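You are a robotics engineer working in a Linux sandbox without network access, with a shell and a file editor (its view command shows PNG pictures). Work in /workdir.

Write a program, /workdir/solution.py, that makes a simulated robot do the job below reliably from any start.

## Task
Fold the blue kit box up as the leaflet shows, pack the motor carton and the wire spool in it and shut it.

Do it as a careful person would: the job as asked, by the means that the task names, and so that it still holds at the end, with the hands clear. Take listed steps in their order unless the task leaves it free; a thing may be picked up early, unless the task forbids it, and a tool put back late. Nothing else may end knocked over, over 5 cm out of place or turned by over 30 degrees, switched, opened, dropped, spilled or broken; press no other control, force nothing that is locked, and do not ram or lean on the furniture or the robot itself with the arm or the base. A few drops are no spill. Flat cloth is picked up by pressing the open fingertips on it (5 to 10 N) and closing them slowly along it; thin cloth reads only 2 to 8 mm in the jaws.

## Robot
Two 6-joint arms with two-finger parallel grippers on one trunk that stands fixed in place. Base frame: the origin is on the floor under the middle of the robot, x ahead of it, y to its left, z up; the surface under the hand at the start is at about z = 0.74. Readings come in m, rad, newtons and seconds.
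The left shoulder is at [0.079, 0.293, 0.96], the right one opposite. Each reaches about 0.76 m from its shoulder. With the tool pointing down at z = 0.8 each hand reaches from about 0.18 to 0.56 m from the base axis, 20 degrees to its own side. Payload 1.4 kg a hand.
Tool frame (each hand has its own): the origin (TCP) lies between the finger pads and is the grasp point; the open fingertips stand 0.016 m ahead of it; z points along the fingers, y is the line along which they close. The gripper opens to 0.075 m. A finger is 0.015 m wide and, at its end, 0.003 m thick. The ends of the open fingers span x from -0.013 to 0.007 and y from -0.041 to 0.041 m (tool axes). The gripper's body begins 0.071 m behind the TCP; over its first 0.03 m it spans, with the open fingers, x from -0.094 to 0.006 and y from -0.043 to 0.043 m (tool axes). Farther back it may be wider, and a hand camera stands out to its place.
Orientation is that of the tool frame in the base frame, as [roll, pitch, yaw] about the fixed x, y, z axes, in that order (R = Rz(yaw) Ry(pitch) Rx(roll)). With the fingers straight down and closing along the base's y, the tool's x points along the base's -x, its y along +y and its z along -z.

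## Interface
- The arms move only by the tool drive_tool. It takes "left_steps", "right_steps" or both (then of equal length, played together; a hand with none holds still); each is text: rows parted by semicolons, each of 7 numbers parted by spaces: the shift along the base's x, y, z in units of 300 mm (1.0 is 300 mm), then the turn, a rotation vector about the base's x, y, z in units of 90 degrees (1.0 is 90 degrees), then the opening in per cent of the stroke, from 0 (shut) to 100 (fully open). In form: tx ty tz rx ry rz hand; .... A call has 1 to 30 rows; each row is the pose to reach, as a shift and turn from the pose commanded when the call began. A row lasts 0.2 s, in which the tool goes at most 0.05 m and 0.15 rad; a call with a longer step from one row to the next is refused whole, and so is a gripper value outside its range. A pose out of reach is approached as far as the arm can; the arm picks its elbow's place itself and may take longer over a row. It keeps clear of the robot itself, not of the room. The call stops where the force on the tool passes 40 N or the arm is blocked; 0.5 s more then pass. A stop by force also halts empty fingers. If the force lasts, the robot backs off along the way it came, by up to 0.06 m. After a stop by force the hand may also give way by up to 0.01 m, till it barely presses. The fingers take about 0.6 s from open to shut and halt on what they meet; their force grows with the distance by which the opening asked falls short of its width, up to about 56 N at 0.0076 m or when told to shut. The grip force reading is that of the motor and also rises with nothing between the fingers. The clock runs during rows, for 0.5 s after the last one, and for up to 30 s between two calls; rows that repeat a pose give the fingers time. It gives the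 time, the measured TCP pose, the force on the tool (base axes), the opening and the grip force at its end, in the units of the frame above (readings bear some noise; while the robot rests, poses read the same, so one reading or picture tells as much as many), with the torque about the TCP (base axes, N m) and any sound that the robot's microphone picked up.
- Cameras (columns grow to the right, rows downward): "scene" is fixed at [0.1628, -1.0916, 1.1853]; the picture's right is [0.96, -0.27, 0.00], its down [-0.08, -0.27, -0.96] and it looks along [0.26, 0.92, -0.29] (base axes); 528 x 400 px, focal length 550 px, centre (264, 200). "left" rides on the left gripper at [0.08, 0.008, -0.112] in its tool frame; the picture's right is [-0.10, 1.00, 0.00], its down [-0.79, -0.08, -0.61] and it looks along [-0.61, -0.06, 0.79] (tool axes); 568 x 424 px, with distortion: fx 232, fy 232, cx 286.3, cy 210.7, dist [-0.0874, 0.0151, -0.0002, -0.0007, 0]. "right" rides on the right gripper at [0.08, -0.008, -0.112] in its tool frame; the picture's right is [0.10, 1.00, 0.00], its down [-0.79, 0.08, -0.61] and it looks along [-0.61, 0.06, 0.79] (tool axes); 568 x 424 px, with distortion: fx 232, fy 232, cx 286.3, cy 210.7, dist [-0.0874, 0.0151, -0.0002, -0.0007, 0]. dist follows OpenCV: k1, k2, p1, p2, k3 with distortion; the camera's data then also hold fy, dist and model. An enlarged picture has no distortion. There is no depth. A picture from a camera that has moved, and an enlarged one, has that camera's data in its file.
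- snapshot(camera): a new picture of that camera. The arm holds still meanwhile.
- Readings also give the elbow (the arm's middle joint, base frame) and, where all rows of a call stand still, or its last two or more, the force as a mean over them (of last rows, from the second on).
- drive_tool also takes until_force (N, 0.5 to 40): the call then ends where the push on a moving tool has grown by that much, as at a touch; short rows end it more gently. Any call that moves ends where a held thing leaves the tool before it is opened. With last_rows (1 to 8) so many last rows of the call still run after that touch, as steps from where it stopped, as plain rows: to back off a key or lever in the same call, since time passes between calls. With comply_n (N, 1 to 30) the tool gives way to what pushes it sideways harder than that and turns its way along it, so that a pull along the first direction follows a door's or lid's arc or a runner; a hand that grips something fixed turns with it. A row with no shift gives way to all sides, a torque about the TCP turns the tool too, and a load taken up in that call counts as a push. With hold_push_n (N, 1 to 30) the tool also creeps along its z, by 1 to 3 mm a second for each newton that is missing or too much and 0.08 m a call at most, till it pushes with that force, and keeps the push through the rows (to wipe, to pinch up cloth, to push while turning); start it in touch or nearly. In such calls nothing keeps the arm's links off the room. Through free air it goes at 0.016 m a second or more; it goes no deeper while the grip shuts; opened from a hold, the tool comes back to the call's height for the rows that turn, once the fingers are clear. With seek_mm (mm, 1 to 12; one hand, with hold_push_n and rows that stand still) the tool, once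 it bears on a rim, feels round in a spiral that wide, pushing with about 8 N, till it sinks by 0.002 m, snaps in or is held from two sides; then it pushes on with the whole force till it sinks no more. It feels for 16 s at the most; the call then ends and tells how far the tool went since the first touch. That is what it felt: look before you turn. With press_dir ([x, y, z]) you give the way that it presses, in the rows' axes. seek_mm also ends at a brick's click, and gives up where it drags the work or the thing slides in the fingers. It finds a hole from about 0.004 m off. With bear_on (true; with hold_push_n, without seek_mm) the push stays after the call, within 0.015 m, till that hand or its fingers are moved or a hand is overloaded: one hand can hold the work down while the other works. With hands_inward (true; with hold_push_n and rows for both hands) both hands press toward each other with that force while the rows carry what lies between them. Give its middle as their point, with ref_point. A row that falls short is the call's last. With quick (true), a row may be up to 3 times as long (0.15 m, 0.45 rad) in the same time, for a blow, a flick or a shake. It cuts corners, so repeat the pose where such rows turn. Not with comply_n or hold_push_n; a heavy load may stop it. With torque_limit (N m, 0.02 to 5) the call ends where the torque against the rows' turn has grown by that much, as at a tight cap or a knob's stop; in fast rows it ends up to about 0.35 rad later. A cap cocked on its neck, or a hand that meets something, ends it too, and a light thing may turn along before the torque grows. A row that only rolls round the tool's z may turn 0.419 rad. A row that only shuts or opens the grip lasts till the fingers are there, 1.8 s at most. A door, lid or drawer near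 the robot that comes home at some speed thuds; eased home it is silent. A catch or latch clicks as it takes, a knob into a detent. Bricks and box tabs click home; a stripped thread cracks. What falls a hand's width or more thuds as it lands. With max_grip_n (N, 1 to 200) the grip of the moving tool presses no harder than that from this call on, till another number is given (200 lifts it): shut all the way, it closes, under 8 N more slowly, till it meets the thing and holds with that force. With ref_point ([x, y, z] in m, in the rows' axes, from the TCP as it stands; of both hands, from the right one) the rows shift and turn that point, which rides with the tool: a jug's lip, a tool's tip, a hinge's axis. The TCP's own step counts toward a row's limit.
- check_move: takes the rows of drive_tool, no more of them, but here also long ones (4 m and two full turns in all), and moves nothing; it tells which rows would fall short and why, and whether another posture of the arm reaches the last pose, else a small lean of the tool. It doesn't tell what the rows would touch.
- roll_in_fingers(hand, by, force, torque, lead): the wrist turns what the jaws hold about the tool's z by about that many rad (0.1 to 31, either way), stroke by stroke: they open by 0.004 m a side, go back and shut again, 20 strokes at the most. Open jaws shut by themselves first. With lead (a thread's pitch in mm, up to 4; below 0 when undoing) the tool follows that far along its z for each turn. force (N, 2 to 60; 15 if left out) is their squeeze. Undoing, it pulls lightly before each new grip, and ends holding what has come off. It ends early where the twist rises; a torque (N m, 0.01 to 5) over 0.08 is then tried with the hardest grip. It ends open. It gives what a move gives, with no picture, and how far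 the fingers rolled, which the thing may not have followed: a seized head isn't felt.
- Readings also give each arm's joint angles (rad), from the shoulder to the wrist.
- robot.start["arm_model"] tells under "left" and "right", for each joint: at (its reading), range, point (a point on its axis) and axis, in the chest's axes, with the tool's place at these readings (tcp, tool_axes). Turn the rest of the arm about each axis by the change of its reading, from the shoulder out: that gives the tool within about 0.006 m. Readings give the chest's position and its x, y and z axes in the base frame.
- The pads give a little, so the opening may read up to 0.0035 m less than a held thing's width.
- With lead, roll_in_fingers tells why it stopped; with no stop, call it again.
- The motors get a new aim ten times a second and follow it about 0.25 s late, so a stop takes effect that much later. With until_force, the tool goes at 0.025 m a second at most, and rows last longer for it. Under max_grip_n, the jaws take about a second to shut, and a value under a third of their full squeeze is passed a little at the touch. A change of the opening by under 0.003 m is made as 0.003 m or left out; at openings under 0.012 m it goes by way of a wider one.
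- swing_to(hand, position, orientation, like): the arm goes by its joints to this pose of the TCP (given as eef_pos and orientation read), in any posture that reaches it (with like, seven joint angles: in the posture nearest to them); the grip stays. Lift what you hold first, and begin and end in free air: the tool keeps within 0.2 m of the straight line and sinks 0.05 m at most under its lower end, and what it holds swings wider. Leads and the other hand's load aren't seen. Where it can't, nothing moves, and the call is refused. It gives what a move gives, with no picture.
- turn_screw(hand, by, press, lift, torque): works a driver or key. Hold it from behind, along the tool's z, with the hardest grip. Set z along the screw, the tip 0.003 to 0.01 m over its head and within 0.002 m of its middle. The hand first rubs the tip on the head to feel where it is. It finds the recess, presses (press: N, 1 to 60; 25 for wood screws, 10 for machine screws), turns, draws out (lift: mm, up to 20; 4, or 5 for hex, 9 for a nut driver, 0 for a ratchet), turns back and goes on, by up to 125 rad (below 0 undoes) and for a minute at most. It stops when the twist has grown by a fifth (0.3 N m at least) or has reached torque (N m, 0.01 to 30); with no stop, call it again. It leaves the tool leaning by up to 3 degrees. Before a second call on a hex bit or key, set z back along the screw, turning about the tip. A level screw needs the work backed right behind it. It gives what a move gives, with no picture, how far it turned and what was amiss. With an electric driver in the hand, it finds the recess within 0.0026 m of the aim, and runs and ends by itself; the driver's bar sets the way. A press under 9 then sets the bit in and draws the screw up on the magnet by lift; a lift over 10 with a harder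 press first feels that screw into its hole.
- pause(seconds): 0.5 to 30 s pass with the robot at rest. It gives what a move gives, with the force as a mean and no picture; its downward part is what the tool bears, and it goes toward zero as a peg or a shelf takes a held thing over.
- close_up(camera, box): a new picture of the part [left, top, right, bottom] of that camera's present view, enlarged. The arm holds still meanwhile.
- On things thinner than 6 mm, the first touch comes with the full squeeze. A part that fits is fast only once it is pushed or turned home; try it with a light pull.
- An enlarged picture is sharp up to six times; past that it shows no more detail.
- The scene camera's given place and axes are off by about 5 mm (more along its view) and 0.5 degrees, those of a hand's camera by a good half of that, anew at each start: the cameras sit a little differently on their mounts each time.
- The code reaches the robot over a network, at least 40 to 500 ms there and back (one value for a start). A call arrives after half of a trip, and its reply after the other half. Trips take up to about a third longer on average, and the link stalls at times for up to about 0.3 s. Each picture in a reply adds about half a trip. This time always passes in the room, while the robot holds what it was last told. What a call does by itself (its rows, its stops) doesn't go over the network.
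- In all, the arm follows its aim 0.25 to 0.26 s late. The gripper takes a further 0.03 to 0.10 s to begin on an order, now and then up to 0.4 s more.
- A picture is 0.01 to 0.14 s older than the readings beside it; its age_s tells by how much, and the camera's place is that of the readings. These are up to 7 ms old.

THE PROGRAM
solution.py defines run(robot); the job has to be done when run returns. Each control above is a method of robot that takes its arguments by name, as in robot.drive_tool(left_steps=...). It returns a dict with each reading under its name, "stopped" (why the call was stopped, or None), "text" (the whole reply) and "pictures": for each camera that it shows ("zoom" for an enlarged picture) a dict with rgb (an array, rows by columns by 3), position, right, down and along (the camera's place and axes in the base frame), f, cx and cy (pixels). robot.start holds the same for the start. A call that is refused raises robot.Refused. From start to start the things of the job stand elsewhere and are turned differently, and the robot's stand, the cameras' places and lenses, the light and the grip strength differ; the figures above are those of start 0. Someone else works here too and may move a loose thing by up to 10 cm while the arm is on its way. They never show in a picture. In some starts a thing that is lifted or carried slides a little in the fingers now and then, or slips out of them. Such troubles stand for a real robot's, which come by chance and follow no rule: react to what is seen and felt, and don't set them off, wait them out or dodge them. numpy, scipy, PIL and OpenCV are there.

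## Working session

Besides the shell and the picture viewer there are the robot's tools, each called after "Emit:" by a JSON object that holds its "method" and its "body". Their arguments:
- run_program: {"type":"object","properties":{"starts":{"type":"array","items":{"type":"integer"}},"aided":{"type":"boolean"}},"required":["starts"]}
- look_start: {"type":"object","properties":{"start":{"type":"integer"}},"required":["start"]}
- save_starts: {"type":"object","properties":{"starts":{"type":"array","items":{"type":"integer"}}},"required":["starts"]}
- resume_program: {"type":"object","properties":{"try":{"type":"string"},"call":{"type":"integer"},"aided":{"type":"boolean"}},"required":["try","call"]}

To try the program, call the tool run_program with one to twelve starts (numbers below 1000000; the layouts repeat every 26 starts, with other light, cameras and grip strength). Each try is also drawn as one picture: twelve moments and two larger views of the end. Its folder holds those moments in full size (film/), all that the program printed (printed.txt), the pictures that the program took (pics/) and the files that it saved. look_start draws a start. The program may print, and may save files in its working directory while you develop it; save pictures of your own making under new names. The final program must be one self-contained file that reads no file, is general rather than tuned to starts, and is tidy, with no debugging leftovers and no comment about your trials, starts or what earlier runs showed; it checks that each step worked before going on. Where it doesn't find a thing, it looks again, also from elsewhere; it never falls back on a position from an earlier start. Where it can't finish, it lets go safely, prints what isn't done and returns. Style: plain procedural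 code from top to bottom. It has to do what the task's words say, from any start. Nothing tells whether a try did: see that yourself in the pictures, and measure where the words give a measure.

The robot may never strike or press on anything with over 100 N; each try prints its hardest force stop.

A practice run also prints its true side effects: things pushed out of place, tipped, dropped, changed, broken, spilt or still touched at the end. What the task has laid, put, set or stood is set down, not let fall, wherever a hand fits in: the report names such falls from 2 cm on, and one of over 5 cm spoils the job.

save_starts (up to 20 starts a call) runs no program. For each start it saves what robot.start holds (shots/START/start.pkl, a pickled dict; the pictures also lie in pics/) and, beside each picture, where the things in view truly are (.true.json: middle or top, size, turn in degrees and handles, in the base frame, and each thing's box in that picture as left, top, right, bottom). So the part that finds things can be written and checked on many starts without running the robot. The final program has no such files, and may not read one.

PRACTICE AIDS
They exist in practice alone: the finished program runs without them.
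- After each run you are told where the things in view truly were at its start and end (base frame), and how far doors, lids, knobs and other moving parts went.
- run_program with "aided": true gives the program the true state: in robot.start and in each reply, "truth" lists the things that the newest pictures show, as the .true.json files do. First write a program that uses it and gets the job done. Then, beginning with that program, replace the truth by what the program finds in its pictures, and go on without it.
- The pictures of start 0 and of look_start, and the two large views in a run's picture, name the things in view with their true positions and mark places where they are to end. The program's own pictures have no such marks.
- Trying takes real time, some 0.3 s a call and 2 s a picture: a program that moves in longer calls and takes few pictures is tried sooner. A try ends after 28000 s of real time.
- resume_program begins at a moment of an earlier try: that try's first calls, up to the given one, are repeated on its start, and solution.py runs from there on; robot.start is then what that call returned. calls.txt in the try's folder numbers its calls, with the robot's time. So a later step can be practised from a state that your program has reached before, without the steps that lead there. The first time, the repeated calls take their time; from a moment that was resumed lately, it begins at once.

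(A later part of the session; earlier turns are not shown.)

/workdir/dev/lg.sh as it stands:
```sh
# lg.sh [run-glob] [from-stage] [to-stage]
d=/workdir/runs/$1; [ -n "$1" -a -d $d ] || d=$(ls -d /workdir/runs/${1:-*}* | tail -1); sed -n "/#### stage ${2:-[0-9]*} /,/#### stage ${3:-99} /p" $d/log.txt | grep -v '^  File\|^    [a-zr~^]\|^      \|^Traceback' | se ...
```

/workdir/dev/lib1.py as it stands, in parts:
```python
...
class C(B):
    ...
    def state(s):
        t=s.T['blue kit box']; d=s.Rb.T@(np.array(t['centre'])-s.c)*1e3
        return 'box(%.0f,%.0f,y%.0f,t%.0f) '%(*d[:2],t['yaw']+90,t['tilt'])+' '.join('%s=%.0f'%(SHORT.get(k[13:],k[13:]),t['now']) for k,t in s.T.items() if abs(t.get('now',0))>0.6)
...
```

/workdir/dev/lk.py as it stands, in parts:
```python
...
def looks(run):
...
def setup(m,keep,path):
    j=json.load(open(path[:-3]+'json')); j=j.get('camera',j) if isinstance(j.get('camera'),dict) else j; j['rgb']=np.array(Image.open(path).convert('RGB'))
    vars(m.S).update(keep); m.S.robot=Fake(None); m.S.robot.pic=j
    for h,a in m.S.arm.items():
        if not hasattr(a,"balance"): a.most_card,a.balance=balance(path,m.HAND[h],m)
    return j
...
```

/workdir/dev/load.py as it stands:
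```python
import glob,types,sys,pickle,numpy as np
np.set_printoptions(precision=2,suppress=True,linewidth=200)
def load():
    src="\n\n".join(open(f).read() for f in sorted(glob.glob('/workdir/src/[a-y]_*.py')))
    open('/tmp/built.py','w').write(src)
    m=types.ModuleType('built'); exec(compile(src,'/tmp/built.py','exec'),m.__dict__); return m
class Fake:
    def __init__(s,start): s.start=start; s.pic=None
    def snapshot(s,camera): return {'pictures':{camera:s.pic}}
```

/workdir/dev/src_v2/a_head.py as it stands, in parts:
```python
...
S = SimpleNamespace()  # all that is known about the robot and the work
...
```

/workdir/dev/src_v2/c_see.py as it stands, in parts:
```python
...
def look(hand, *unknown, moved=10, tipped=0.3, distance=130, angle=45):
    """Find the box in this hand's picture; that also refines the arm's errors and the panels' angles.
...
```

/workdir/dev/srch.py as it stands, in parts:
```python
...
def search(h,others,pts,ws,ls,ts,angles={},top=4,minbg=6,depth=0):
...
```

```bash
cd /workdir && cat > dev/tilt.py <<'E'
import os; os.environ['OMP_NUM_THREADS']=os.environ['OPENBLAS_NUM_THREADS']='1'
import sys,glob,re; sys.path.insert(0,'/workdir/dev')
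from lk import *
m=load(); mb=m.match_box
def rec(*a):
    f=mb(*a); m.F.append(f); return f
m.match_box=rec
out=[]
for g in sys.argv[1:]:
  for d in sorted(glob.glob('runs/%s_*'%g)):
    r=d[5:]; L=open(d+'/log.txt').read().split('\n')
    for n,keep,h,unknown,o,p,A,path in looks(r):
        if o.get('tipped')==4:
            setup(m,keep,path); m.F=[]; ok=m.look(h,*unknown,**o); f=max(m.F,key=lambda f:(f.trusted,f.count))
            i=[k for k,l in enumerate(L) if l.startswith('LOOK %d '%n)][0]
            t=re.search(r',t(\d+)\)',L[i-1])
            out.append((A.get('left side',-9), '%s:%d true %.1f est %.1f sL %.1f sR %.1f'%(r,n,A.get('left side',-9),-np.degrees(f.change[3]),m.S.angles['left side'],m.S.angles['right side'])))
for _,l in sorted(out): print(l)
E
python dev/tilt.py 103 097 096 090 087
```

```text
Traceback (most recent call last):
  File "/workdir/dev/tilt.py", line 12, in <module>
    for n,keep,h,unknown,o,p,A,path in looks(r):
                                       ~~~~~^^^
  File "/workdir/dev/lk.py", line 14, in looks
    keep,h,unknown,o,n=pickle.loads(keep); yield n,keep,h,unknown,o,p,A,pic[n]
                                                                        ~~~^^^
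KeyError: 377
```

```bash
cd /workdir && sed -i 's/    for n,keep,h,unknown,o,p,A,path in looks(r):/    for n,keep,h,unknown,o,p,A,path in __import__("itertools").islice(looks(r),30):/' dev/tilt.py && python dev/tilt.py 103 097 096 090 087 2>&1 | tail -70
```

```text
087_start12:153 true -0.1 est -0.1 sL -0.1 sR 0.5
096_start1026:136 true -0.1 est -0.2 sL -0.1 sR 0.6
097_start1033:134 true -0.1 est -0.1 sL -0.4 sR 0.9
103_start1033:134 true 0.0 est -0.1 sL -0.0 sR 0.8
090_start3:131 true 0.8 est 0.6 sL 0.4 sR 1.1
090_start2:142 true 1.2 est 0.9 sL 0.9 sR 1.3
090_start11:121 true 1.7 est 1.3 sL 0.9 sR 1.3
090_start15:147 true 1.7 est 1.4 sL 1.1 sR 0.6
087_start12:197 true 2.0 est 1.8 sL 1.2 sR 0.7
087_start17:154 true 2.2 est 1.7 sL 1.2 sR 1.0
097_start1028:122 true 2.3 est 1.9 sL 0.7 sR 1.4
097_start1031:164 true 2.3 est 1.9 sL 1.3 sR 0.7
087_start7:143 true 2.4 est 2.0 sL 1.0 sR 0.9
103_start3:131 true 2.4 est 1.8 sL 1.0 sR 1.1
097_start1035:127 true 2.5 est 2.0 sL 0.9 sR 1.7
087_start20:133 true 2.6 est 2.1 sL 1.0 sR 1.1
096_start1015:145 true 2.6 est 2.3 sL 0.6 sR 1.7
096_start1023:124 true 2.6 est 2.3 sL 1.0 sR 1.3
097_start1032:162 true 2.6 est 2.3 sL 1.8 sR 1.2
087_start4:121 true 2.8 est 2.3 sL 1.8 sR 1.4
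096_start1017:148 true 2.8 est 2.4 sL 1.8 sR 1.1
090_start5:150 true 2.9 est 2.5 sL 1.4 sR 1.6
096_start1018:150 true 2.9 est 2.6 sL 2.0 sR 0.6
097_start1022:134 true 3.0 est 2.4 sL 1.2 sR 1.8
097_start1030:125 true 3.0 est 2.5 sL 1.6 sR 1.5
097_start1034:132 true 3.0 est 2.8 sL 1.9 sR 1.1
097_start1036:131 true 3.0 est 2.7 sL 1.1 sR 0.8
103_start1025:136 true 3.0 est 2.5 sL 1.4 sR 1.2
087_start10:151 true 3.1 est 2.6 sL 1.5 sR 1.4
090_start1:144 true 3.1 est 2.8 sL 1.3 sR 1.6
096_start1024:132 true 3.1 est 2.6 sL 1.4 sR 1.1
103_start2005:212 true 3.1 est 2.7 sL 1.5 sR 1.3
096_start1019:123 true 3.2 est 2.8 sL 1.7 sR 1.1
097_start1027:143 true 3.3 est 2.7 sL 1.0 sR 1.2
103_start1026:132 true 3.3 est 2.8 sL 1.6 sR 0.7
090_start13:129 true 3.4 est 3.1 sL 2.1 sR 1.3
096_start1021:142 true 3.4 est 2.9 sL 1.1 sR 1.5
096_start1025:135 true 3.4 est 3.0 sL 1.6 sR 1.1
103_start9:124 true 3.5 est 3.0 sL 1.7 sR 1.5
097_start1020:146 true 3.6 est 3.1 sL 1.8 sR 1.5
096_start1016:146 true 3.8 est 3.4 sL 2.5 sR 0.9
097_start1029:167 true 3.8 est 3.0 sL 1.7 sR 1.3
103_start1032:121 true 4.0 est 3.4 sL 2.2 sR 1.2
087_start6:147 true 5.8 est 5.2 sL 3.3 sR 1.1
090_start8:141 true 6.2 est 5.5 sL 3.1 sR 1.2
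096_start1026:182 true 7.2 est 6.6 sL 3.9 sR 0.5
103_start6:149 true 7.4 est 7.0 sL 4.1 sR 1.5
087_start9:140 true 7.5 est 6.6 sL 3.2 sR 0.4
```

```bash
cd /workdir && cat dev/lk.py | head -40; cat > /tmp/f.py <<'E'
import sys; sys.path.insert(0,'/workdir/dev')
from lk import *
m=load()
L={l[0]:l for l in looks('102_start2005')}
for n,pic in ((167,'268_left'),(170,'271_right'),(175,'276_left'),(170,'294_right'),(170,'309_right'),(175,'314_left'),(170,'331_right')):
    _,keep,h,unknown,o,p,A,path=L[n]
    import os
    base=os.path.dirname(path).replace('102_','101_')+'/'+pic+os.path.splitext(path)[1]
    setup(m,keep,base); ok=m.look(h,'left side',moved=15)
    print(pic,ok,np.round(m.S.state[-3:],1),'sL %.1f sR %.1f'%(m.S.angles['left side'],m.S.angles['right side']))
E
python /tmp/f.py
```

```text
# lk.py run call [call...]  replays looks offline and draws the fit to /tmp/m.png
import sys; sys.path.insert(0,'/workdir/dev')
from load import *
import json,cv2,os
from PIL import Image
def looks(run):
    d='/workdir/runs/'+run
    calls=[int(l.split()[0]) for l in open(d+'/calls.txt') if 'snapshot' in l]
    pics=sorted(p for p in glob.glob(d+'/pics/*.png') if ('left' in p or 'right' in p) and not os.path.basename(p).startswith('000'))
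    pic=dict(zip(calls[::-1],pics[::-1])); f=open(d+'/looks.pkl','rb')
    while True:
        try: keep,p,A=pickle.load(f)
        except EOFError: return
        keep,h,unknown,o,n=pickle.loads(keep); yield n,keep,h,unknown,o,p,A,pic[n]
def setup(m,keep,path):
    j=json.load(open(path[:-3]+'json')); j=j.get('camera',j) if isinstance(j.get('camera'),dict) else j; j['rgb']=np.array(Image.open(path).convert('RGB'))
    vars(m.S).update(keep); m.S.robot=Fake(None); m.S.robot.pic=j
    for h,a in m.S.arm.items():
        if not hasattr(a,"balance"): a.most_card,a.balance=balance(path,m.HAND[h],m)
    return j
_B={}
def balance(path,w,m):
    d=os.path.dirname(path)
    if (d,w) not in _B:
        best=(500,np.ones(3,'f4'))
        for f in sorted(glob.glob(d+'/0[0-3]*%s.png'%w))[1:4]:
            rgb=np.array(Image.open(f).convert('RGB')).astype('f4'); card=rgb[rgb@m.BLUENESS>0.15*rgb[...,2]+5]
            if len(card)>best[0]: c=np.median(card,0); best=(len(card),m.CARD_COLOUR*c[2]/c)
        _B[d,w]=best
    return _B[d,w]
def draw(m,h,j):
    pic=m.take_picture(h); R,t=m.box_in_camera(h,pic,m.S.state); im=cv2.resize(((j['rgb']/255.)**0.7*255).astype('u1'),None,fx=1.5,fy=1.5)
    _,px,out,_=m.visible_rims(pic,R,t,m.S.angles); off,found=m.find_rims(pic,px,out,3)
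    for p,f in zip(px,found): cv2.circle(im,tuple(np.round((p+0.5)*1.5-0.5).astype(int).tolist()),1,(0,255,0) if f else (255,0,0),-1)
    return im
if __name__=='__main__':
    m=load(); ims=[]; want=[int(a) for a in sys.argv[2:]]
    for n,keep,h,unknown,o,p,A,path in looks(sys.argv[1]):
        if n in want:
            j=setup(m,keep,path); before=dict(m.S.angles); ok=m.look(h,*unknown,**o)
268_left True [400.3  -7.8  -0.7] sL 21.2 sR 62.5
271_right True [400.3  -7.1  -0.7] sL 19.6 sR 61.9
276_left True [400.5  -7.3  -0.6] sL 21.4 sR 63.5
294_right True [410.8 -31.3  -7.8] sL 7.7 sR 61.7
309_right True [401.1   3.8  -0.8] sL 8.2 sR 61.6
314_left True [398.7   3.2  -0.7] sL 10.1 sR 64.5
331_right True [399.4   4.7  -0.7] sL 7.7 sR 61.7
```

```bash
cd /workdir && cat > solution.py <<'E'
import numpy as np
def run(robot):
    s=robot.start
    for h in ('left','right'): print(h, s[h+'_eef_pos'], s[h+'_orientation'], s[h+'_force'], s[h+'_finger_gap'])
    r=robot.snapshot(camera='left')
    for t in r.get('truth',[]):
        if t['name'] in ('blue kit box','blue kit box left side'): print({k:t[k] for k in t if k in ('name','centre','yaw','tilt','now')})
    robot.snapshot(camera='right')
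    robot.close_up(camera='scene', box=[150,170,350,320])
E
```

```text
(no output)
```

Emit:
{"method": "resume_program", "body": {"try": "101_start2005", "call": 241, "aided": true}}

```text
start 2005: the program ran to its end; ended at 350 s after 3 calls; force stops 0; side effects: kit box is still touched; kit box left side is still touched; picture: runs/104_start2005/film.png
truly, at the start (base frame, m): blue kit box middle [0.382, -0.135, 0.741], turned -82.0 degrees; motor carton middle [0.416, 0.169, 0.754], turned -121.0 degrees; blue kit box inside top [0.384, -0.135, 0.743], turned -82.0 degrees; wire spool middle [0.396, -0.321, 0.753], turned -82.0 degrees; blue kit box right side middle [0.398, -0.242, 0.741], turned to 0.0 degrees (shut 90.0, open 0.0); blue kit box right front ear middle [0.299, -0.257, 0.741], turned to -0.0 degrees (shut 90.0, open 0.0); blue kit box left front ear middle [0.267, -0.043, 0.741], turned to -0.0 degrees (shut 90.0, open 0.0); blue kit box left side middle [0.367, -0.028, 0.741], turned to 0.0 degrees (shut 90.0, open 0.0); blue kit box right back ear middle [0.495, -0.228, 0.741], turned to 0.0 degrees (shut 90.0, open 0.0); blue kit box front wall middle [0.285, -0.149, 0.741], turned to -0.0 degrees (shut 90.0, open 0.0); blue kit box wall top middle [0.26, -0.153, 0.741], turned to -0.0 degrees (shut 90.0, open 0.0); blue kit box inner wall middle [0.236, -0.157, 0.741], turned to 0.0 degrees (shut 90.0, open 0.0); blue kit box back wall middle [0.48, -0.121, 0.741], turned to -0.0 degrees (shut 90.0, open 0.0); blue kit box left back ear middle [0.463, -0.014, 0.741], turned to 0.0 degrees (shut 90.0, open 0.0); blue kit box right lid wing middle [0.589, -0.204, 0.741], turned to 0.0 degrees (shut 90.0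, open 0.0); blue kit box lid middle [0.572, -0.108, 0.741], turned to 0.0 degrees (shut 90.0, open 0.0)
truly, at the end (base frame, m): blue kit box middle [0.403, -0.013, 0.741], turned -92.0 degrees; motor carton middle [0.457, 0.399, 0.754], turned -164.0 degrees; blue kit box inside top [0.405, -0.013, 0.743], turned -92.0 degrees; wire spool middle [0.452, -0.375, 0.753], turned -87.0 degrees; blue kit box right side middle [0.401, -0.11, 0.76], turned to 61.1 degrees (shut 90.0, open 0.0); blue kit box left side middle [0.406, 0.095, 0.741], turned to -0.0 degrees (shut 90.0, open 0.0); blue kit box left front ear middle [0.306, 0.098, 0.742], turned to 1.2 degrees (shut 90.0, open 0.0); blue kit box right back ear middle [0.498, -0.112, 0.76], turned to 0.3 degrees (shut 90.0, open 0.0); blue kit box back wall middle [0.502, -0.016, 0.741], turned to 0.0 degrees (shut 90.0, open 0.0); blue kit box right front ear middle [0.3, -0.107, 0.76], turned to 0.4 degrees (shut 90.0, open 0.0); blue kit box front wall middle [0.305, -0.01, 0.742], turned to 0.8 degrees (shut 90.0, open 0.0); blue kit box left back ear middle [0.504, 0.092, 0.742], turned to 1.0 degrees (shut 90.0, open 0.0); blue kit box wall top middle [0.28, -0.01, 0.742], turned to -0.0 degrees (shut 90.0, open 0.0); blue kit box inner wall middle [0.256, -0.009, 0.742], turned to -0.0 degrees (shut 90.0, open 0.0); blue kit box lid middle [0.595, -0.018, 0.742], turned to -0.0 degrees (shut 90.0, open 0.0); blue kit box right lid wing middle [0.595, -0.117, 0.742], turned to 0.0 degrees (shut 90.0, open 0.0)
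truly, parts that move: blue kit box right side turns from 90 (shut) to 0 (open) degrees: 0 at the start, -0.1 to 108.8 on the way, 61.1 at the end; blue kit box right front ear turns from 90 (shut) to 0 (open) degrees: -0 at the start, -0 to 0.9 on the way, 0.4 at the end; blue kit box left front ear turns from 90 (shut) to 0 (open) degrees: -0 at the start, -0 to 1.4 on the way, 1.2 at the end; blue kit box left side turns from 90 (shut) to 0 (open) degrees: 0 at the start, -0.1 to 40.7 on the way, -0 at the end; blue kit box right back ear turns from 90 (shut) to 0 (open) degrees: 0 at the start, 0 to 0.6 on the way, 0.3 at the end; blue kit box front wall turns from 90 (shut) to 0 (open) degrees: -0 at the start, -0 to 1.3 on the way, 0.8 at the end; blue kit box wall top turns from 90 (shut) to 0 (open) degrees: -0 at the start, -0 to -0 on the way, -0 at the end; blue kit box inner wall turns from 90 (shut) to 0 (open) degrees: 0 at the start, 0 to 0 on the way, -0 at the end
left [0.3763, 0.119, 0.7722] [-1.993, 0.204, -2.765] [-2.4, 7.7, 3.0] 0.0452
right [0.405, -0.0602, 0.7552] [2.827, 0.122, -3.136] [-0.3, -1.6, 15.4] 0.0
{'name': 'blue kit box', 'centre': [0.403, -0.013, 0.741], 'yaw': -92.0, 'tilt': 0}
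{'name': 'blue kit box left side', 'centre': [0.406, 0.095, 0.741], 'now': -0.0}
```

Emit:
{"method": "resume_program", "body": {"try": "101_start2005", "call": 242, "aided": true}}

```text
start 2005: the program ran to its end; ended at 352 s after 3 calls; force stops 0; side effects: kit box is still touched; kit box left side is still touched; picture: runs/105_start2005/film.png
truly, at the start (base frame, m): blue kit box middle [0.382, -0.135, 0.741], turned -82.0 degrees; motor carton middle [0.416, 0.169, 0.754], turned -121.0 degrees; blue kit box inside top [0.384, -0.135, 0.743], turned -82.0 degrees; wire spool middle [0.396, -0.321, 0.753], turned -82.0 degrees; blue kit box right side middle [0.398, -0.242, 0.741], turned to 0.0 degrees (shut 90.0, open 0.0); blue kit box right front ear middle [0.299, -0.257, 0.741], turned to -0.0 degrees (shut 90.0, open 0.0); blue kit box left front ear middle [0.267, -0.043, 0.741], turned to -0.0 degrees (shut 90.0, open 0.0); blue kit box left side middle [0.367, -0.028, 0.741], turned to 0.0 degrees (shut 90.0, open 0.0); blue kit box right back ear middle [0.495, -0.228, 0.741], turned to 0.0 degrees (shut 90.0, open 0.0); blue kit box front wall middle [0.285, -0.149, 0.741], turned to -0.0 degrees (shut 90.0, open 0.0); blue kit box wall top middle [0.26, -0.153, 0.741], turned to -0.0 degrees (shut 90.0, open 0.0); blue kit box inner wall middle [0.236, -0.157, 0.741], turned to 0.0 degrees (shut 90.0, open 0.0); blue kit box back wall middle [0.48, -0.121, 0.741], turned to -0.0 degrees (shut 90.0, open 0.0); blue kit box left back ear middle [0.463, -0.014, 0.741], turned to 0.0 degrees (shut 90.0, open 0.0); blue kit box right lid wing middle [0.589, -0.204, 0.741], turned to 0.0 degrees (shut 90.0,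 open 0.0); blue kit box lid middle [0.572, -0.108, 0.741], turned to 0.0 degrees (shut 90.0, open 0.0)
truly, at the end (base frame, m): blue kit box middle [0.412, -0.034, 0.741], turned -97.0 degrees; blue kit box inside top [0.413, -0.034, 0.743], turned -97.0 degrees; wire spool middle [0.452, -0.375, 0.753], turned -87.0 degrees; blue kit box right side middle [0.399, -0.13, 0.76], turned to 60.9 degrees (shut 90.0, open 0.0); blue kit box left side middle [0.426, 0.073, 0.741], turned to -0.1 degrees (shut 90.0, open 0.0); blue kit box left front ear middle [0.326, 0.086, 0.742], turned to 1.1 degrees (shut 90.0, open 0.0); blue kit box right back ear middle [0.496, -0.143, 0.76], turned to 0.3 degrees (shut 90.0, open 0.0); blue kit box back wall middle [0.509, -0.047, 0.741], turned to 0.1 degrees (shut 90.0, open 0.0); blue kit box front wall middle [0.314, -0.021, 0.742], turned to 0.7 degrees (shut 90.0, open 0.0); blue kit box right front ear middle [0.3, -0.117, 0.76], turned to 0.4 degrees (shut 90.0, open 0.0); blue kit box left back ear middle [0.522, 0.06, 0.742], turned to 1.2 degrees (shut 90.0, open 0.0); blue kit box wall top middle [0.289, -0.018, 0.742], turned to -0.0 degrees (shut 90.0, open 0.0); blue kit box inner wall middle [0.265, -0.015, 0.742], turned to -0.0 degrees (shut 90.0, open 0.0); blue kit box lid middle [0.601, -0.059, 0.742], turned to -0.1 degrees (shut 90.0, open 0.0); blue kit box right lid wing middle [0.591, -0.157, 0.742], turned to 0.0 degrees (shut 90.0, open 0.0); blue kit box left lid wing middle [0.617, 0.038, 0.742], turned to 1.4 degrees (shut 90.0, open 0.0)
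truly, parts that move: blue kit box right side turns from 90 (shut) to 0 (open) degrees: 0 at the start, 0 to 61.1 on the way, 60.9 at the end; blue kit box right front ear turns from 90 (shut) to 0 (open) degrees: -0 at the start, -0 to 0.4 on the way, 0.4 at the end; blue kit box left front ear turns from 90 (shut) to 0 (open) degrees: -0 at the start, -0 to 1.2 on the way, 1.1 at the end; blue kit box left side turns from 90 (shut) to 0 (open) degrees: 0 at the start, -0.1 to 0 on the way, -0.1 at the end; blue kit box right back ear turns from 90 (shut) to 0 (open) degrees: 0 at the start, 0 to 0.3 on the way, 0.3 at the end; blue kit box front wall turns from 90 (shut) to 0 (open) degrees: -0 at the start, -0 to 0.8 on the way, 0.7 at the end; blue kit box wall top turns from 90 (shut) to 0 (open) degrees: -0 at the start, -0 to -0 on the way, -0 at the end; blue kit box inner wall turns from 90 (shut) to 0 (open) degrees: 0 at the start, 0 to 0 on the way, -0 at the end
left [0.3953, 0.0952, 0.7727] [-2.019, 0.262, -2.688] [-4.2, 18.0, 10.2] 0.0452
right [0.4077, -0.0776, 0.7556] [2.881, 0.119, 3.126] [0.3, -5.9, 19.3] 0.0
{'name': 'blue kit box', 'centre': [0.412, -0.034, 0.741], 'yaw': -97.0, 'tilt': 0}
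{'name': 'blue kit box left side', 'centre': [0.426, 0.073, 0.741], 'now': -0.1}
```

Emit:
{"method": "resume_program", "body": {"try": "101_start2005", "call": 245, "aided": true}}

```text
start 2005: the program ran to its end; ended at 355 s after 3 calls; force stops 0; side effects: kit box is still touched; kit box left side is still touched; picture: runs/106_start2005/film.png
truly, at the start (base frame, m): blue kit box middle [0.382, -0.135, 0.741], turned -82.0 degrees; motor carton middle [0.416, 0.169, 0.754], turned -121.0 degrees; blue kit box inside top [0.384, -0.135, 0.743], turned -82.0 degrees; wire spool middle [0.396, -0.321, 0.753], turned -82.0 degrees; blue kit box right side middle [0.398, -0.242, 0.741], turned to 0.0 degrees (shut 90.0, open 0.0); blue kit box right front ear middle [0.299, -0.257, 0.741], turned to -0.0 degrees (shut 90.0, open 0.0); blue kit box left front ear middle [0.267, -0.043, 0.741], turned to -0.0 degrees (shut 90.0, open 0.0); blue kit box left side middle [0.367, -0.028, 0.741], turned to 0.0 degrees (shut 90.0, open 0.0); blue kit box right back ear middle [0.495, -0.228, 0.741], turned to 0.0 degrees (shut 90.0, open 0.0); blue kit box front wall middle [0.285, -0.149, 0.741], turned to -0.0 degrees (shut 90.0, open 0.0); blue kit box wall top middle [0.26, -0.153, 0.741], turned to -0.0 degrees (shut 90.0, open 0.0); blue kit box inner wall middle [0.236, -0.157, 0.741], turned to 0.0 degrees (shut 90.0, open 0.0); blue kit box back wall middle [0.48, -0.121, 0.741], turned to -0.0 degrees (shut 90.0, open 0.0); blue kit box left back ear middle [0.463, -0.014, 0.741], turned to 0.0 degrees (shut 90.0, open 0.0); blue kit box right lid wing middle [0.589, -0.204, 0.741], turned to 0.0 degrees (shut 90.0,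 open 0.0); blue kit box lid middle [0.572, -0.108, 0.741], turned to 0.0 degrees (shut 90.0, open 0.0)
truly, at the end (base frame, m): blue kit box middle [0.412, -0.036, 0.741], turned -98.0 degrees; blue kit box inside top [0.414, -0.036, 0.743], turned -98.0 degrees; wire spool middle [0.452, -0.375, 0.753], turned -87.0 degrees; blue kit box right side middle [0.398, -0.132, 0.76], turned to 60.9 degrees (shut 90.0, open 0.0); blue kit box left side middle [0.428, 0.071, 0.744], turned to 7.6 degrees (shut 90.0, open 0.0); blue kit box left front ear middle [0.329, 0.085, 0.745], turned to 1.3 degrees (shut 90.0, open 0.0); blue kit box right back ear middle [0.495, -0.146, 0.76], turned to 0.3 degrees (shut 90.0, open 0.0); blue kit box back wall middle [0.51, -0.05, 0.741], turned to 0.1 degrees (shut 90.0, open 0.0); blue kit box front wall middle [0.315, -0.022, 0.742], turned to 0.7 degrees (shut 90.0, open 0.0); blue kit box right front ear middle [0.299, -0.117, 0.76], turned to 0.4 degrees (shut 90.0, open 0.0); blue kit box wall top middle [0.29, -0.018, 0.742], turned to -0.0 degrees (shut 90.0, open 0.0); blue kit box left back ear middle [0.524, 0.057, 0.745], turned to 1.3 degrees (shut 90.0, open 0.0); blue kit box inner wall middle [0.266, -0.015, 0.742], turned to -0.0 degrees (shut 90.0, open 0.0); blue kit box lid middle [0.602, -0.063, 0.742], turned to -0.0 degrees (shut 90.0, open 0.0); blue kit box right lid wing middle [0.59, -0.161, 0.742], turned to 0.0 degrees (shut 90.0, open 0.0); blue kit box left lid wing middle [0.619, 0.034, 0.742], turned to 1.4 degrees (shut 90.0, open 0.0)
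truly, parts that move: blue kit box right side turns from 90 (shut) to 0 (open) degrees: 0 at the start, 0 to 61.1 on the way, 60.9 at the end; blue kit box right front ear turns from 90 (shut) to 0 (open) degrees: -0 at the start, -0 to 0.4 on the way, 0.4 at the end; blue kit box left front ear turns from 90 (shut) to 0 (open) degrees: -0 at the start, -0 to 1.3 on the way, 1.3 at the end; blue kit box left side turns from 90 (shut) to 0 (open) degrees: 0 at the start, -0.1 to 8 on the way, 7.6 at the end; blue kit box right back ear turns from 90 (shut) to 0 (open) degrees: 0 at the start, 0 to 0.3 on the way, 0.3 at the end; blue kit box front wall turns from 90 (shut) to 0 (open) degrees: -0 at the start, -0 to 0.8 on the way, 0.7 at the end; blue kit box wall top turns from 90 (shut) to 0 (open) degrees: -0 at the start, -0 to -0 on the way, -0 at the end; blue kit box inner wall turns from 90 (shut) to 0 (open) degrees: 0 at the start, 0 to 0 on the way, -0 at the end
left [0.3875, 0.0805, 0.7764] [-1.983, 0.213, -2.793] [-1.2, 0.2, 1.4] 0.0452
right [0.4077, -0.079, 0.7558] [2.887, 0.119, 3.128] [0.4, -5.3, 17.6] 0.0
{'name': 'blue kit box', 'centre': [0.412, -0.036, 0.741], 'yaw': -98.0, 'tilt': 0}
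{'name': 'blue kit box left side', 'centre': [0.428, 0.071, 0.744], 'now': 7.6}
```

```bash
cd /workdir && python - <<'P'
import pickle,numpy as np,sys,types
f=open('runs/102_start2005/calls.pkl','rb')
try:
  while True:
    n,k=pickle.load(f)
    if 174<=n<=184:
        k=pickle.loads(k); r=k['reply']; print(n,r['left_eef_pos'],r['left_orientation'],r['left_force'],np.round(k['state'][-3:],1))
except EOFError: pass
from PIL import Image
import glob
ims=[Image.open(p).convert('RGB').resize((568,424)) for d in ('104','105') for p in sorted(glob.glob('runs/%s_start2005/pics/*.png'%d))[-3:]]
W=Image.new('RGB',(568*3,424*2))
for i,im in enumerate(ims): W.paste(im,(568*(i%3),424*(i//3)))
W.save('/tmp/m.png')
P
```

```text
174 [0.3385, 0.0827, 0.8625] [-2.816, 0.168, -3.112] [1.6, -0.6, 0.3] [ 4.063e+02 -1.500e+00  4.000e-01]
176 [0.4081, 0.1622, 0.8279] [-2.08, 0.223, -2.761] [-2.8, -1.5, 1.9] [ 4.073e+02 -2.000e+00  4.000e-01]
177 [0.4074, 0.1482, 0.7888] [-2.077, 0.22, -2.763] [-0.3, 0.9, 1.4] [ 4.073e+02 -2.000e+00  4.000e-01]
178 [0.4059, 0.1406, 0.7706] [-2.073, 0.213, -2.761] [-2.2, 2.4, 4.7] [ 4.073e+02 -2.000e+00  4.000e-01]
179 [0.405, 0.1408, 0.7712] [-2.075, 0.208, -2.763] [0.5, 1.0, -1.1] [ 4.073e+02 -2.000e+00  4.000e-01]
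180 [0.4083, 0.1057, 0.7713] [-2.089, 0.216, -2.747] [-1.8, 2.8, 1.9] [ 4.073e+02 -2.000e+00  4.000e-01]
181 [0.4096, 0.1001, 0.7712] [-2.088, 0.22, -2.738] [-0.2, 4.6, 1.8] [ 4.073e+02 -2.000e+00  4.000e-01]
182 [0.4093, 0.0994, 0.771] [-2.088, 0.225, -2.732] [0.7, 6.8, 4.2] [ 4.073e+02 -2.000e+00  4.000e-01]
183 [0.4095, 0.0984, 0.7714] [-2.086, 0.23, -2.722] [-1.0, 8.9, 3.9] [ 4.073e+02 -2.000e+00  4.000e-01]
184 [0.4093, 0.1067, 0.7581] [-2.079, 0.22, -2.756] [-1.6, 0.6, 1.1] [ 4.073e+02 -2.000e+00  4.000e-01]
```

View /tmp/m.png

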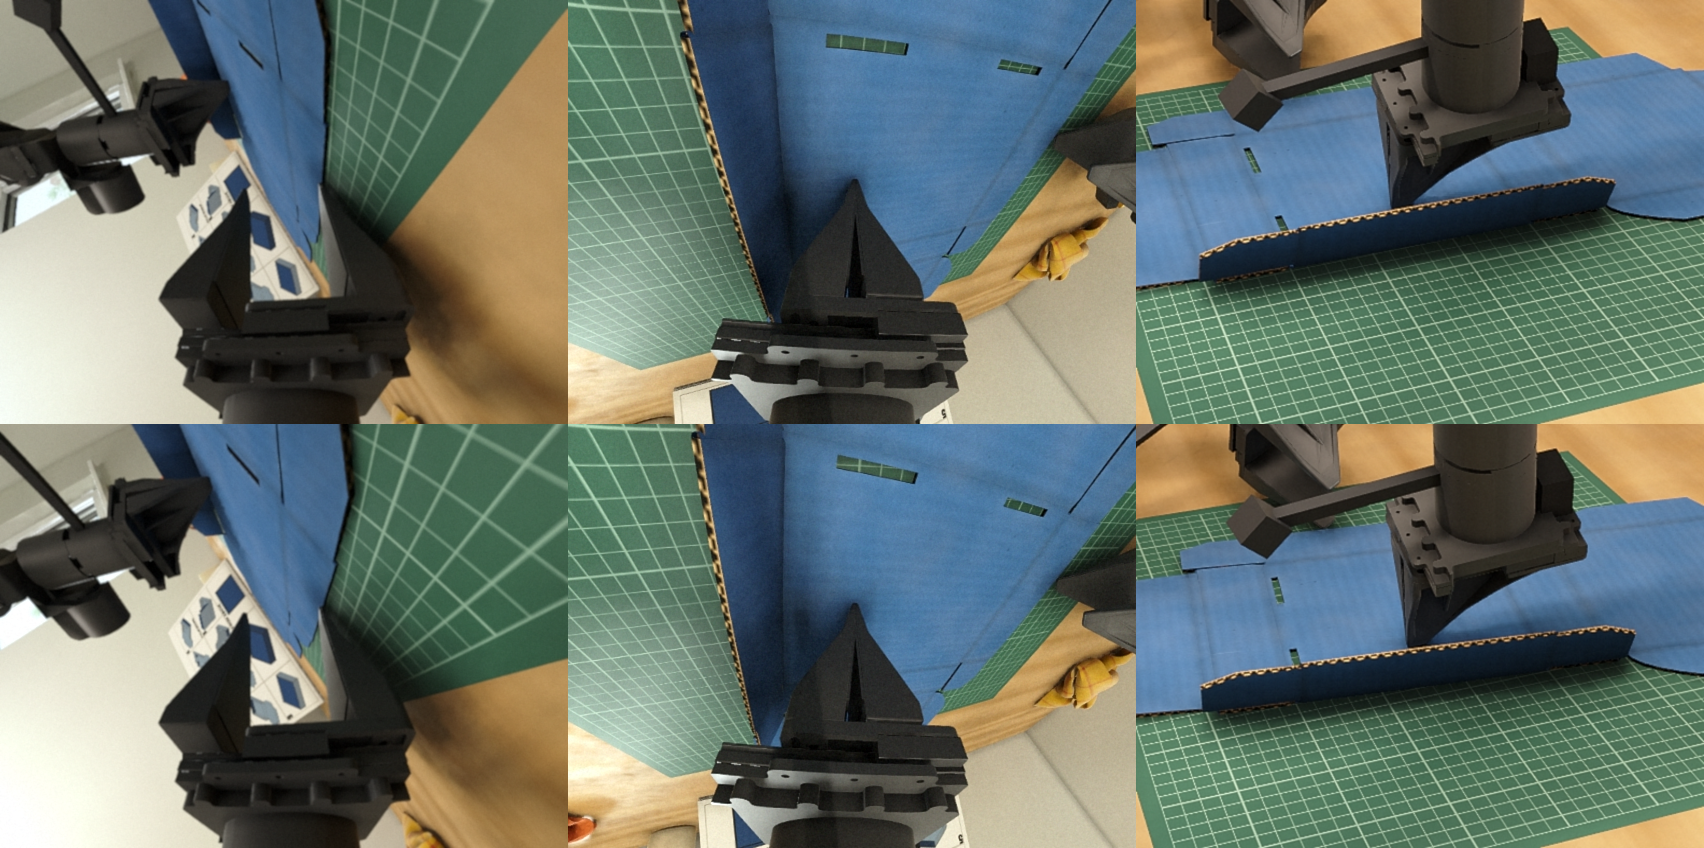

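```bash
cd /workdir && grep -v 'drive_tool\|snapshot' runs/101_start2005/calls.txt; python - <<'P'
import json,glob,numpy as np
for r in ('101','102','103'):
    print(r)
    for p in sorted(glob.glob('runs/%s_start2005/pics/*.json'%r))[-14:]:
        if 'true' in p: continue
        j=json.load(open(p)); j=j.get('camera',j) if isinstance(j.get('camera'),dict) else j
        print(' ',p.split('/')[-1],np.round(np.array(j['position'])*1e3,1),np.round(j['along'],3))
P
```

```text
117 164.8 s swing_to
101
  205_left.json [244.7  56.9 955.3] [ 0.413 -0.532 -0.739]
  207_left.json [175.  -67.  920.8] [ 0.838 -0.071 -0.54 ]
  210_left.json [206.2  95.4 946.5] [ 0.725 -0.341 -0.599]
  231_left.json [212.  109.2 945.6] [ 0.721 -0.343 -0.602]
  240_right.json [ 236.9 -137.8  948.8] [ 0.745  0.27  -0.61 ]
  247_right.json [ 239.5 -134.9  946.2] [ 0.738  0.273 -0.618]
  268_left.json [216.1 107.4 945.1] [ 0.726 -0.334 -0.6  ]
  271_right.json [ 234.5 -138.8  948.8] [ 0.743  0.272 -0.611]
  276_left.json [213.2 104.1 948.2] [ 0.724 -0.335 -0.603]
  294_right.json [ 233.4 -136.8  948.3] [ 0.738  0.275 -0.616]
  309_right.json [ 234.4 -127.5  947.6] [ 0.735  0.274 -0.62 ]
  314_left.json [214.8 116.9 946.9] [ 0.723 -0.344 -0.599]
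  331_right.json [ 235.2 -130.   953.9] [ 0.742  0.273 -0.613]
  337_left.json [210.9 112.2 945.3] [ 0.725 -0.338 -0.6  ]
102
  128_left.json [299.2 151.2 927.9] [ 0.605 -0.53  -0.594]
  130_left.json [456.9 219.5 885.2] [ 0.071 -0.926 -0.372]
  133_left.json [438.9 149.5 962. ] [-0.23  -0.65  -0.725]
  135_left.json [453.9 184.3 931.9] [-0.173 -0.83  -0.53 ]
  137_left.json [268.   82.4 950. ] [ 0.465 -0.535 -0.705]
  140_left.json [205.4 -50.3 916.5] [ 0.858 -0.014 -0.514]
  143_left.json [239.8 114.6 953.2] [ 0.726 -0.286 -0.625]
  162_left.json [236.6 125.7 949.4] [ 0.725 -0.282 -0.628]
  167_right.json [ 244.6 -130.2  950.2] [ 0.743  0.273 -0.61 ]
  176_right.json [ 244.4 -130.1  948.6] [ 0.736  0.27  -0.62 ]
  197_left.json [246.9 128.8 951.2] [ 0.728 -0.287 -0.623]
  201_right.json [ 242.3 -132.7  948.4] [ 0.742  0.278 -0.611]
  206_left.json [240.9 122.6 950.3] [ 0.731 -0.287 -0.619]
  226_right.json [ 242.5 -133.3  948.4] [ 0.733  0.281 -0.62 ]
103
  221_left.json [254.3 -69.2 949.7] [ 0.682  0.344 -0.645]
  223_left.json [303.2 160.7 927.8] [ 0.607 -0.533 -0.59 ]
  225_left.json [457.4 226.9 882.4] [ 0.086 -0.918 -0.387]
  227_left.json [439.2 158.5 960.2] [-0.228 -0.65  -0.725]
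  229_left.json [455.2 194.  930.8] [-0.18  -0.831 -0.527]
  231_left.json [270.4  91.8 951.9] [ 0.463 -0.533 -0.708]
  234_left.json [205.6 -37.7 915.9] [ 0.859 -0.015 -0.511]
  237_left.json [241.1 124.9 951.2] [ 0.73  -0.284 -0.622]
  242_right.json [ 235.8 -134.1  948.9] [ 0.742  0.271 -0.613]
  250_right.json [ 239.1 -130.9  947.9] [ 0.737  0.27  -0.619]
  273_left.json [242.3 121.2 949.8] [ 0.73  -0.288 -0.62 ]
  276_right.json [ 240.7 -134.3  949.4] [ 0.744  0.27  -0.612]
  282_left.json [237.1 120.1 950.4] [ 0.728 -0.286 -0.624]
  300_right.json [ 238.8 -136.1  946.1] [ 0.734  0.276 -0.621]
```

```bash
cd /workdir && awk 'NR>=56&&NR<=142{printf "%s:%.1f%s ", $1, $2-p, ($4=="drive_tool"?"":"["$4"]")} {p=$2}' runs/101_start2005/calls.txt; echo; python - <<'P'
import json,glob,numpy as np
for r in ('101','102'):
    print(r)
    for p in sorted(glob.glob('runs/%s_start2005/pics/*left.json'%r))[:22]:
        j=json.load(open(p)); j=j.get('camera',j) if isinstance(j.get('camera'),dict) else j
        print(' ',p.split('/')[-1],np.round(np.array(j['position'])*1e3,1),np.round(j['along'],3))
P
grep -h '   ! ' runs/0[89]*/log.txt runs/10*/log.txt | sed 's/[-0-9.]\+/N/g' | cut -c1-200 | sort | uniq -c | sort -rn | head -30
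```

```text
56:1.8 57:1.7 58:0.1[snapshot] 59:1.5 60:2.8 61:1.2 62:0.8 63:1.2 64:1.3 65:1.2 66:1.0 67:1.8 68:2.4 69:3.0 70:2.8 71:3.0 72:2.6 73:3.0 74:2.8 75:3.0 76:3.0 77:3.1 78:3.0 79:3.0 80:3.0 81:3.1 82:3.0 83:1.5 84:2.2 85:1.2 86:0.1[snapshot] 87:2.1 88:2.4 89:1.2 90:0.8 91:1.1 92:1.6 93:1.2 94:0.8 95:0.7 96:0.8 97:0.8 98:0.8 99:1.0 100:2.6 101:1.0 102:1.1 103:1.0 104:1.0 105:1.0 106:1.0 107:0.8 108:0.7 109:0.8 110:0.8 111:0.8 112:0.7 113:0.8 114:1.6 115:2.4 116:1.4 117:0.7[swing_to] 118:0.1[snapshot] 119:1.2 120:1.8 121:1.9 122:1.2 123:0.8 124:0.8 125:0.7 126:1.2 127:1.8 128:1.2 129:0.7 130:1.0 131:2.2 132:1.2 133:1.0 134:1.8 135:0.9 136:1.0 137:0.8 138:1.6 139:1.8 140:1.9 141:0.0[snapshot] 142:1.3 
101
  000_left.json [ 190.    47.  1065.1] [ 0.607 -0.065 -0.792]
  005_left.json [223.3 125.3 983.4] [ 0.779 -0.231 -0.582]
  007_left.json [280.  158.4 973.5] [ 0.512 -0.676 -0.53 ]
  017_left.json [ 353.5  275.1 1016.9] [ 0.599 -0.12  -0.792]
  019_left.json [ 341.   200.5 1020.1] [ 0.553 -0.268 -0.789]
  022_left.json [371.4 103.3 998.9] [ 0.337  0.497 -0.8  ]
  039_left.json [ 375.2  384.1 1016.9] [ 0.596  0.104 -0.796]
  191_left.json [224.7  19.4 954.8] [ 0.735 -0.26  -0.627]
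  194_left.json [215.7 -99.7 946.5] [ 0.722  0.317 -0.615]
  196_left.json [267.1 129.6 919.8] [ 0.615 -0.566 -0.549]
  198_left.json [432.1 192.2 880.2] [ 0.035 -0.935 -0.353]
  200_left.json [414.3 119.  964. ] [-0.267 -0.611 -0.745]
  203_left.json [431.8 158.4 929.8] [-0.234 -0.823 -0.518]
  205_left.json [244.7  56.9 955.3] [ 0.413 -0.532 -0.739]
  207_left.json [175.  -67.  920.8] [ 0.838 -0.071 -0.54 ]
  210_left.json [206.2  95.4 946.5] [ 0.725 -0.341 -0.599]
  231_left.json [212.  109.2 945.6] [ 0.721 -0.343 -0.602]
  268_left.json [216.1 107.4 945.1] [ 0.726 -0.334 -0.6  ]
  276_left.json [213.2 104.1 948.2] [ 0.724 -0.335 -0.603]
  314_left.json [214.8 116.9 946.9] [ 0.723 -0.344 -0.599]
  337_left.json [210.9 112.2 945.3] [ 0.725 -0.338 -0.6  ]
102
  000_left.json [ 190.    47.  1065.1] [ 0.607 -0.065 -0.792]
  005_left.json [222.  125.2 982.9] [ 0.78  -0.235 -0.581]
  007_left.json [279.1 157.6 972.6] [ 0.511 -0.675 -0.532]
  017_left.json [ 352.2  275.8 1016.3] [ 0.604 -0.12  -0.788]
  019_left.json [ 342.5  200.8 1019.4] [ 0.552 -0.269 -0.789]
  022_left.json [372.1 103.6 998.1] [ 0.34   0.496 -0.799]
  039_left.json [ 374.1  386.3 1013.8] [ 0.596  0.097 -0.797]
  123_left.json [254.1  31.9 961.6] [ 0.736 -0.202 -0.647]
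  126_left.json [253.9 -79.1 952. ] [ 0.682  0.345 -0.645]
  128_left.json [299.2 151.2 927.9] [ 0.605 -0.53  -0.594]
  130_left.json [456.9 219.5 885.2] [ 0.071 -0.926 -0.372]
  133_left.json [438.9 149.5 962. ] [-0.23  -0.65  -0.725]
  135_left.json [453.9 184.3 931.9] [-0.173 -0.83  -0.53 ]
  137_left.json [268.   82.4 950. ] [ 0.465 -0.535 -0.705]
  140_left.json [205.4 -50.3 916.5] [ 0.858 -0.014 -0.514]
  143_left.json [239.8 114.6 953.2] [ 0.726 -0.286 -0.625]
  162_left.json [236.6 125.7 949.4] [ 0.725 -0.282 -0.628]
  197_left.json [246.9 128.8 951.2] [ 0.728 -0.287 -0.623]
  206_left.json [240.9 122.6 950.3] [ 0.731 -0.287 -0.619]
    237    ! N stopped in row N (right hand): the held thing left the tool; the commanded pose is now the measured one
     61    ! N heard: click, click
     33    ! N left hand out of reach, approached as far as the arm can: row N (row N: the arm would meet the robot's body; short by N m and N rad)
     25    ! N left hand out of reach, approached as far as the arm can: row N (row N: the arm would meet the other arm; short by N m and N rad)
      8    ! N stopped in row N (left hand): the arm was blocked (hand on something outside); the commanded pose is now the measured one
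      7    ! N stopped in row N (right hand): the force on the tool passed its limit at N N (the readings are from after the stop); the commanded pose is now the measured one
      7    ! N stopped in row N (left hand): the arm was blocked; the commanded pose is now the measured one
      6    ! N right hand out of reach, approached as far as the arm can: row N (row N: the arm would meet the robot's body; short by N m and N rad)
      5    ! N stopped in row N (left hand): the force on the tool passed its limit at N N (the readings are from after the stop); the commanded pose is now the measured one
      3    ! N the left forearm leant on something, up to N N
      1    ! N right hand out of reach, approached as far as the arm can: row N (row N: the arm would meet the other arm; short by N m and N rad)
```

```bash
cd /workdir && sh dev/lg.sh 102_start2005 3 4 | cut -c1-200 | head -60; cat > solution.py <<'E'
def run(robot):
    s=robot.start
    print('\n'.join(l for l in s['text'].split('\n') if 'truth' not in l and 'torque' not in l and 'elbow' not in l and 'chest' not in l)[:1500])
E
```

```text
#### stage 3 lay the blank straight call 54 top -0.0 time 64.1 real 32
 55 r travel -77 -75 106 > -76 -79 106 box(2,0,0,t0) 
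LOOK 56 r 307/0.83 ok [ 380.2 -134.8 8.2] err [-1.8 0.2 0.2] cpu0.1
 57 r travel -73 -156 150 > -75 -156 153 box(2,-0,-0,t0) 
 58 l travel -55 108 78 > -55 109 78 box(2,-0,-0,t0) 
 59 l -55 108 11 > -54 106 12 F1,-0,1 g0 box(2,-0,-0,t0) 
 60 l -55 108 3 > -57 113 2 F-1,3,9 g0 box(2,-0,-0,t0) 
 61 r travel -55 -108 78 > -53 -109 82 box(2,-0,-0,t0) 
 62 r -55 -108 11 > -53 -108 14 F2,-2,1 g0 box(2,-0,-0,t0) 
 63 r -55 -108 11 > -55 -108 11 b-2,0,-3 F-0,0,1 g0 box(2,-0,-0,t0) 
 64 r -55 -108 3 > -62 -108 1 b-2,0,-3 F-2,-0,8 g0 box(2,-0,-0,t0) 
 65 l -50 123 3 > -46 128 2 F-2,-3,8 g0 box(12,13,-0,t0) 
 65 r -52 -93 3 > -51 -92 1 b-2,0,-3 F-4,-3,8 g0 box(12,13,-0,t0) 
 66 l -45 137 3 > -44 147 2 F-1,-4,8 g0 box(16,30,-0,t0) 
 66 r -49 -79 3 > -48 -73 1 b-2,0,-3 F-3,-4,8 g0 box(16,30,-0,t0) 
 67 l -39 152 3 > -38 154 3 F-1,-4,8 g0 box(18,38,-1,t0) 
 67 r -46 -64 3 > -46 -61 1 b-2,0,-3 F-1,-3,6 g0 box(18,38,-1,t0) 
 68 l -34 166 3 > -32 177 2 F-1,-3,5 g0 box(24,59,-1,t0) 
 68 r -43 -50 3 > -40 -37 1 b-2,0,-3 F-1,-2,4 g0 box(24,59,-1,t0) 
 69 l -29 181 3 > -31 176 2 F-2,-3,6 g0 box(24,59,-1,t0) 
 69 r -40 -35 3 > -40 -37 1 b-2,0,-3 F-4,-3,7 g0 box(24,59,-1,t0) 
 70 l -23 195 3 > -21 204 3 F1,-3,6 g0 box(32,81,-3,t0) 
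 70 r -37 -20 3 > -34 -7 1 b-2,0,-3 F-2,-2,2 g0 box(32,81,-3,t0) 
 71 l -18 210 3 > -19 206 3 F0,-7,5 g0 box(32,83,-3,t0) 
 71 r -34 -6 3 > -35 -6 1 b-2,0,-3 F-2,-1,6 g0 box(32,83,-3,t0) 
 72 l -13 224 3 > -11 231 2 F0,-3,8 g0 box(38,102,-4,t0) 
 72 r -30 9 3 > -29 16 1 b-2,0,-3 F-0,-3,6 g0 box(38,102,-4,t0) 
 73 l -8 239 3 > -6 242 2 F-3,-4,7 g0 box(41,113,-4,t0) 
 73 r -27 23 3 > -27 29 1 b-2,0,-3 F-2,-4,7 g0 box(41,113,-4,t0) 
 74 l -5 244 3 > -6 241 3 F0,-1,7 g0 box(41,113,-4,t0) 
 74 r -27 29 3 > -27 28 0 b-2,0,-3 F-2,-1,8 g0 box(41,113,-4,t0) 
 75 l -4 244 3 > -5 242 3 F-2,-2,7 g0 box(41,113,-4,t0) 
 75 r -28 29 3 > -27 29 1 b-2,0,-3 F2,-2,8 g0 box(41,113,-4,t0) 
 76 l -3 245 3 > -5 242 2 F-4,-1,8 g0 box(41,113,-4,t0) 
 76 r -29 30 3 > -27 29 1 b-2,0,-3 F1,-1,8 g0 box(41,113,-4,t0) 
 77 l -2 245 3 > -5 242 3 F-2,-2,8 g0 box(41,113,-5,t0) 
 77 r -30 31 3 > -28 29 1 b-2,0,-3 F2,-2,8 g0 box(41,113,-5,t0) 
 78 l -0 245 3 > -4 243 3 F-3,-4,8 g0 box(41,114,-5,t0) 
 78 r -31 32 3 > -28 30 1 b-2,0,-3 F3,-2,7 g0 box(41,114,-5,t0) 
 79 l -0 245 3 > -4 243 3 F-3,-1,7 g0 box(41,114,-5,t0) 
 79 r -31 32 3 > -28 30 1 b-2,0,-3 F3,-2,7 g0 box(41,114,-5,t0) 
 80 l -0 245 3 > -4 243 3 F-3,-1,6 g0 box(41,114,-5,t0) 
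 80 r -31 32 3 > -28 30 1 b-2,0,-3 F3,-2,8 g0 box(41,114,-5,t0) 
 81 l -4 243 73 > -7 244 71 F-1,0,-0 g0 box(41,114,-5,t0) 
 81 r -28 30 71 > -29 28 67 F0,-0,-0 g0 box(41,114,-5,t0) 
 82 l travel -70 300 150 > -72 301 147 box(5,-16,3,t0) 
 83 r travel -66 -85 106 > -66 -83 105 box(5,-16,3,t0) 
LOOK 84 r 307/0.77 ok [402.4 -13.8 2.9] err [-2.6 2.2 -0.1] cpu0.2
#### stage 4 calibrate the hands call 84 top -0.0 time 100.2 real 54
```

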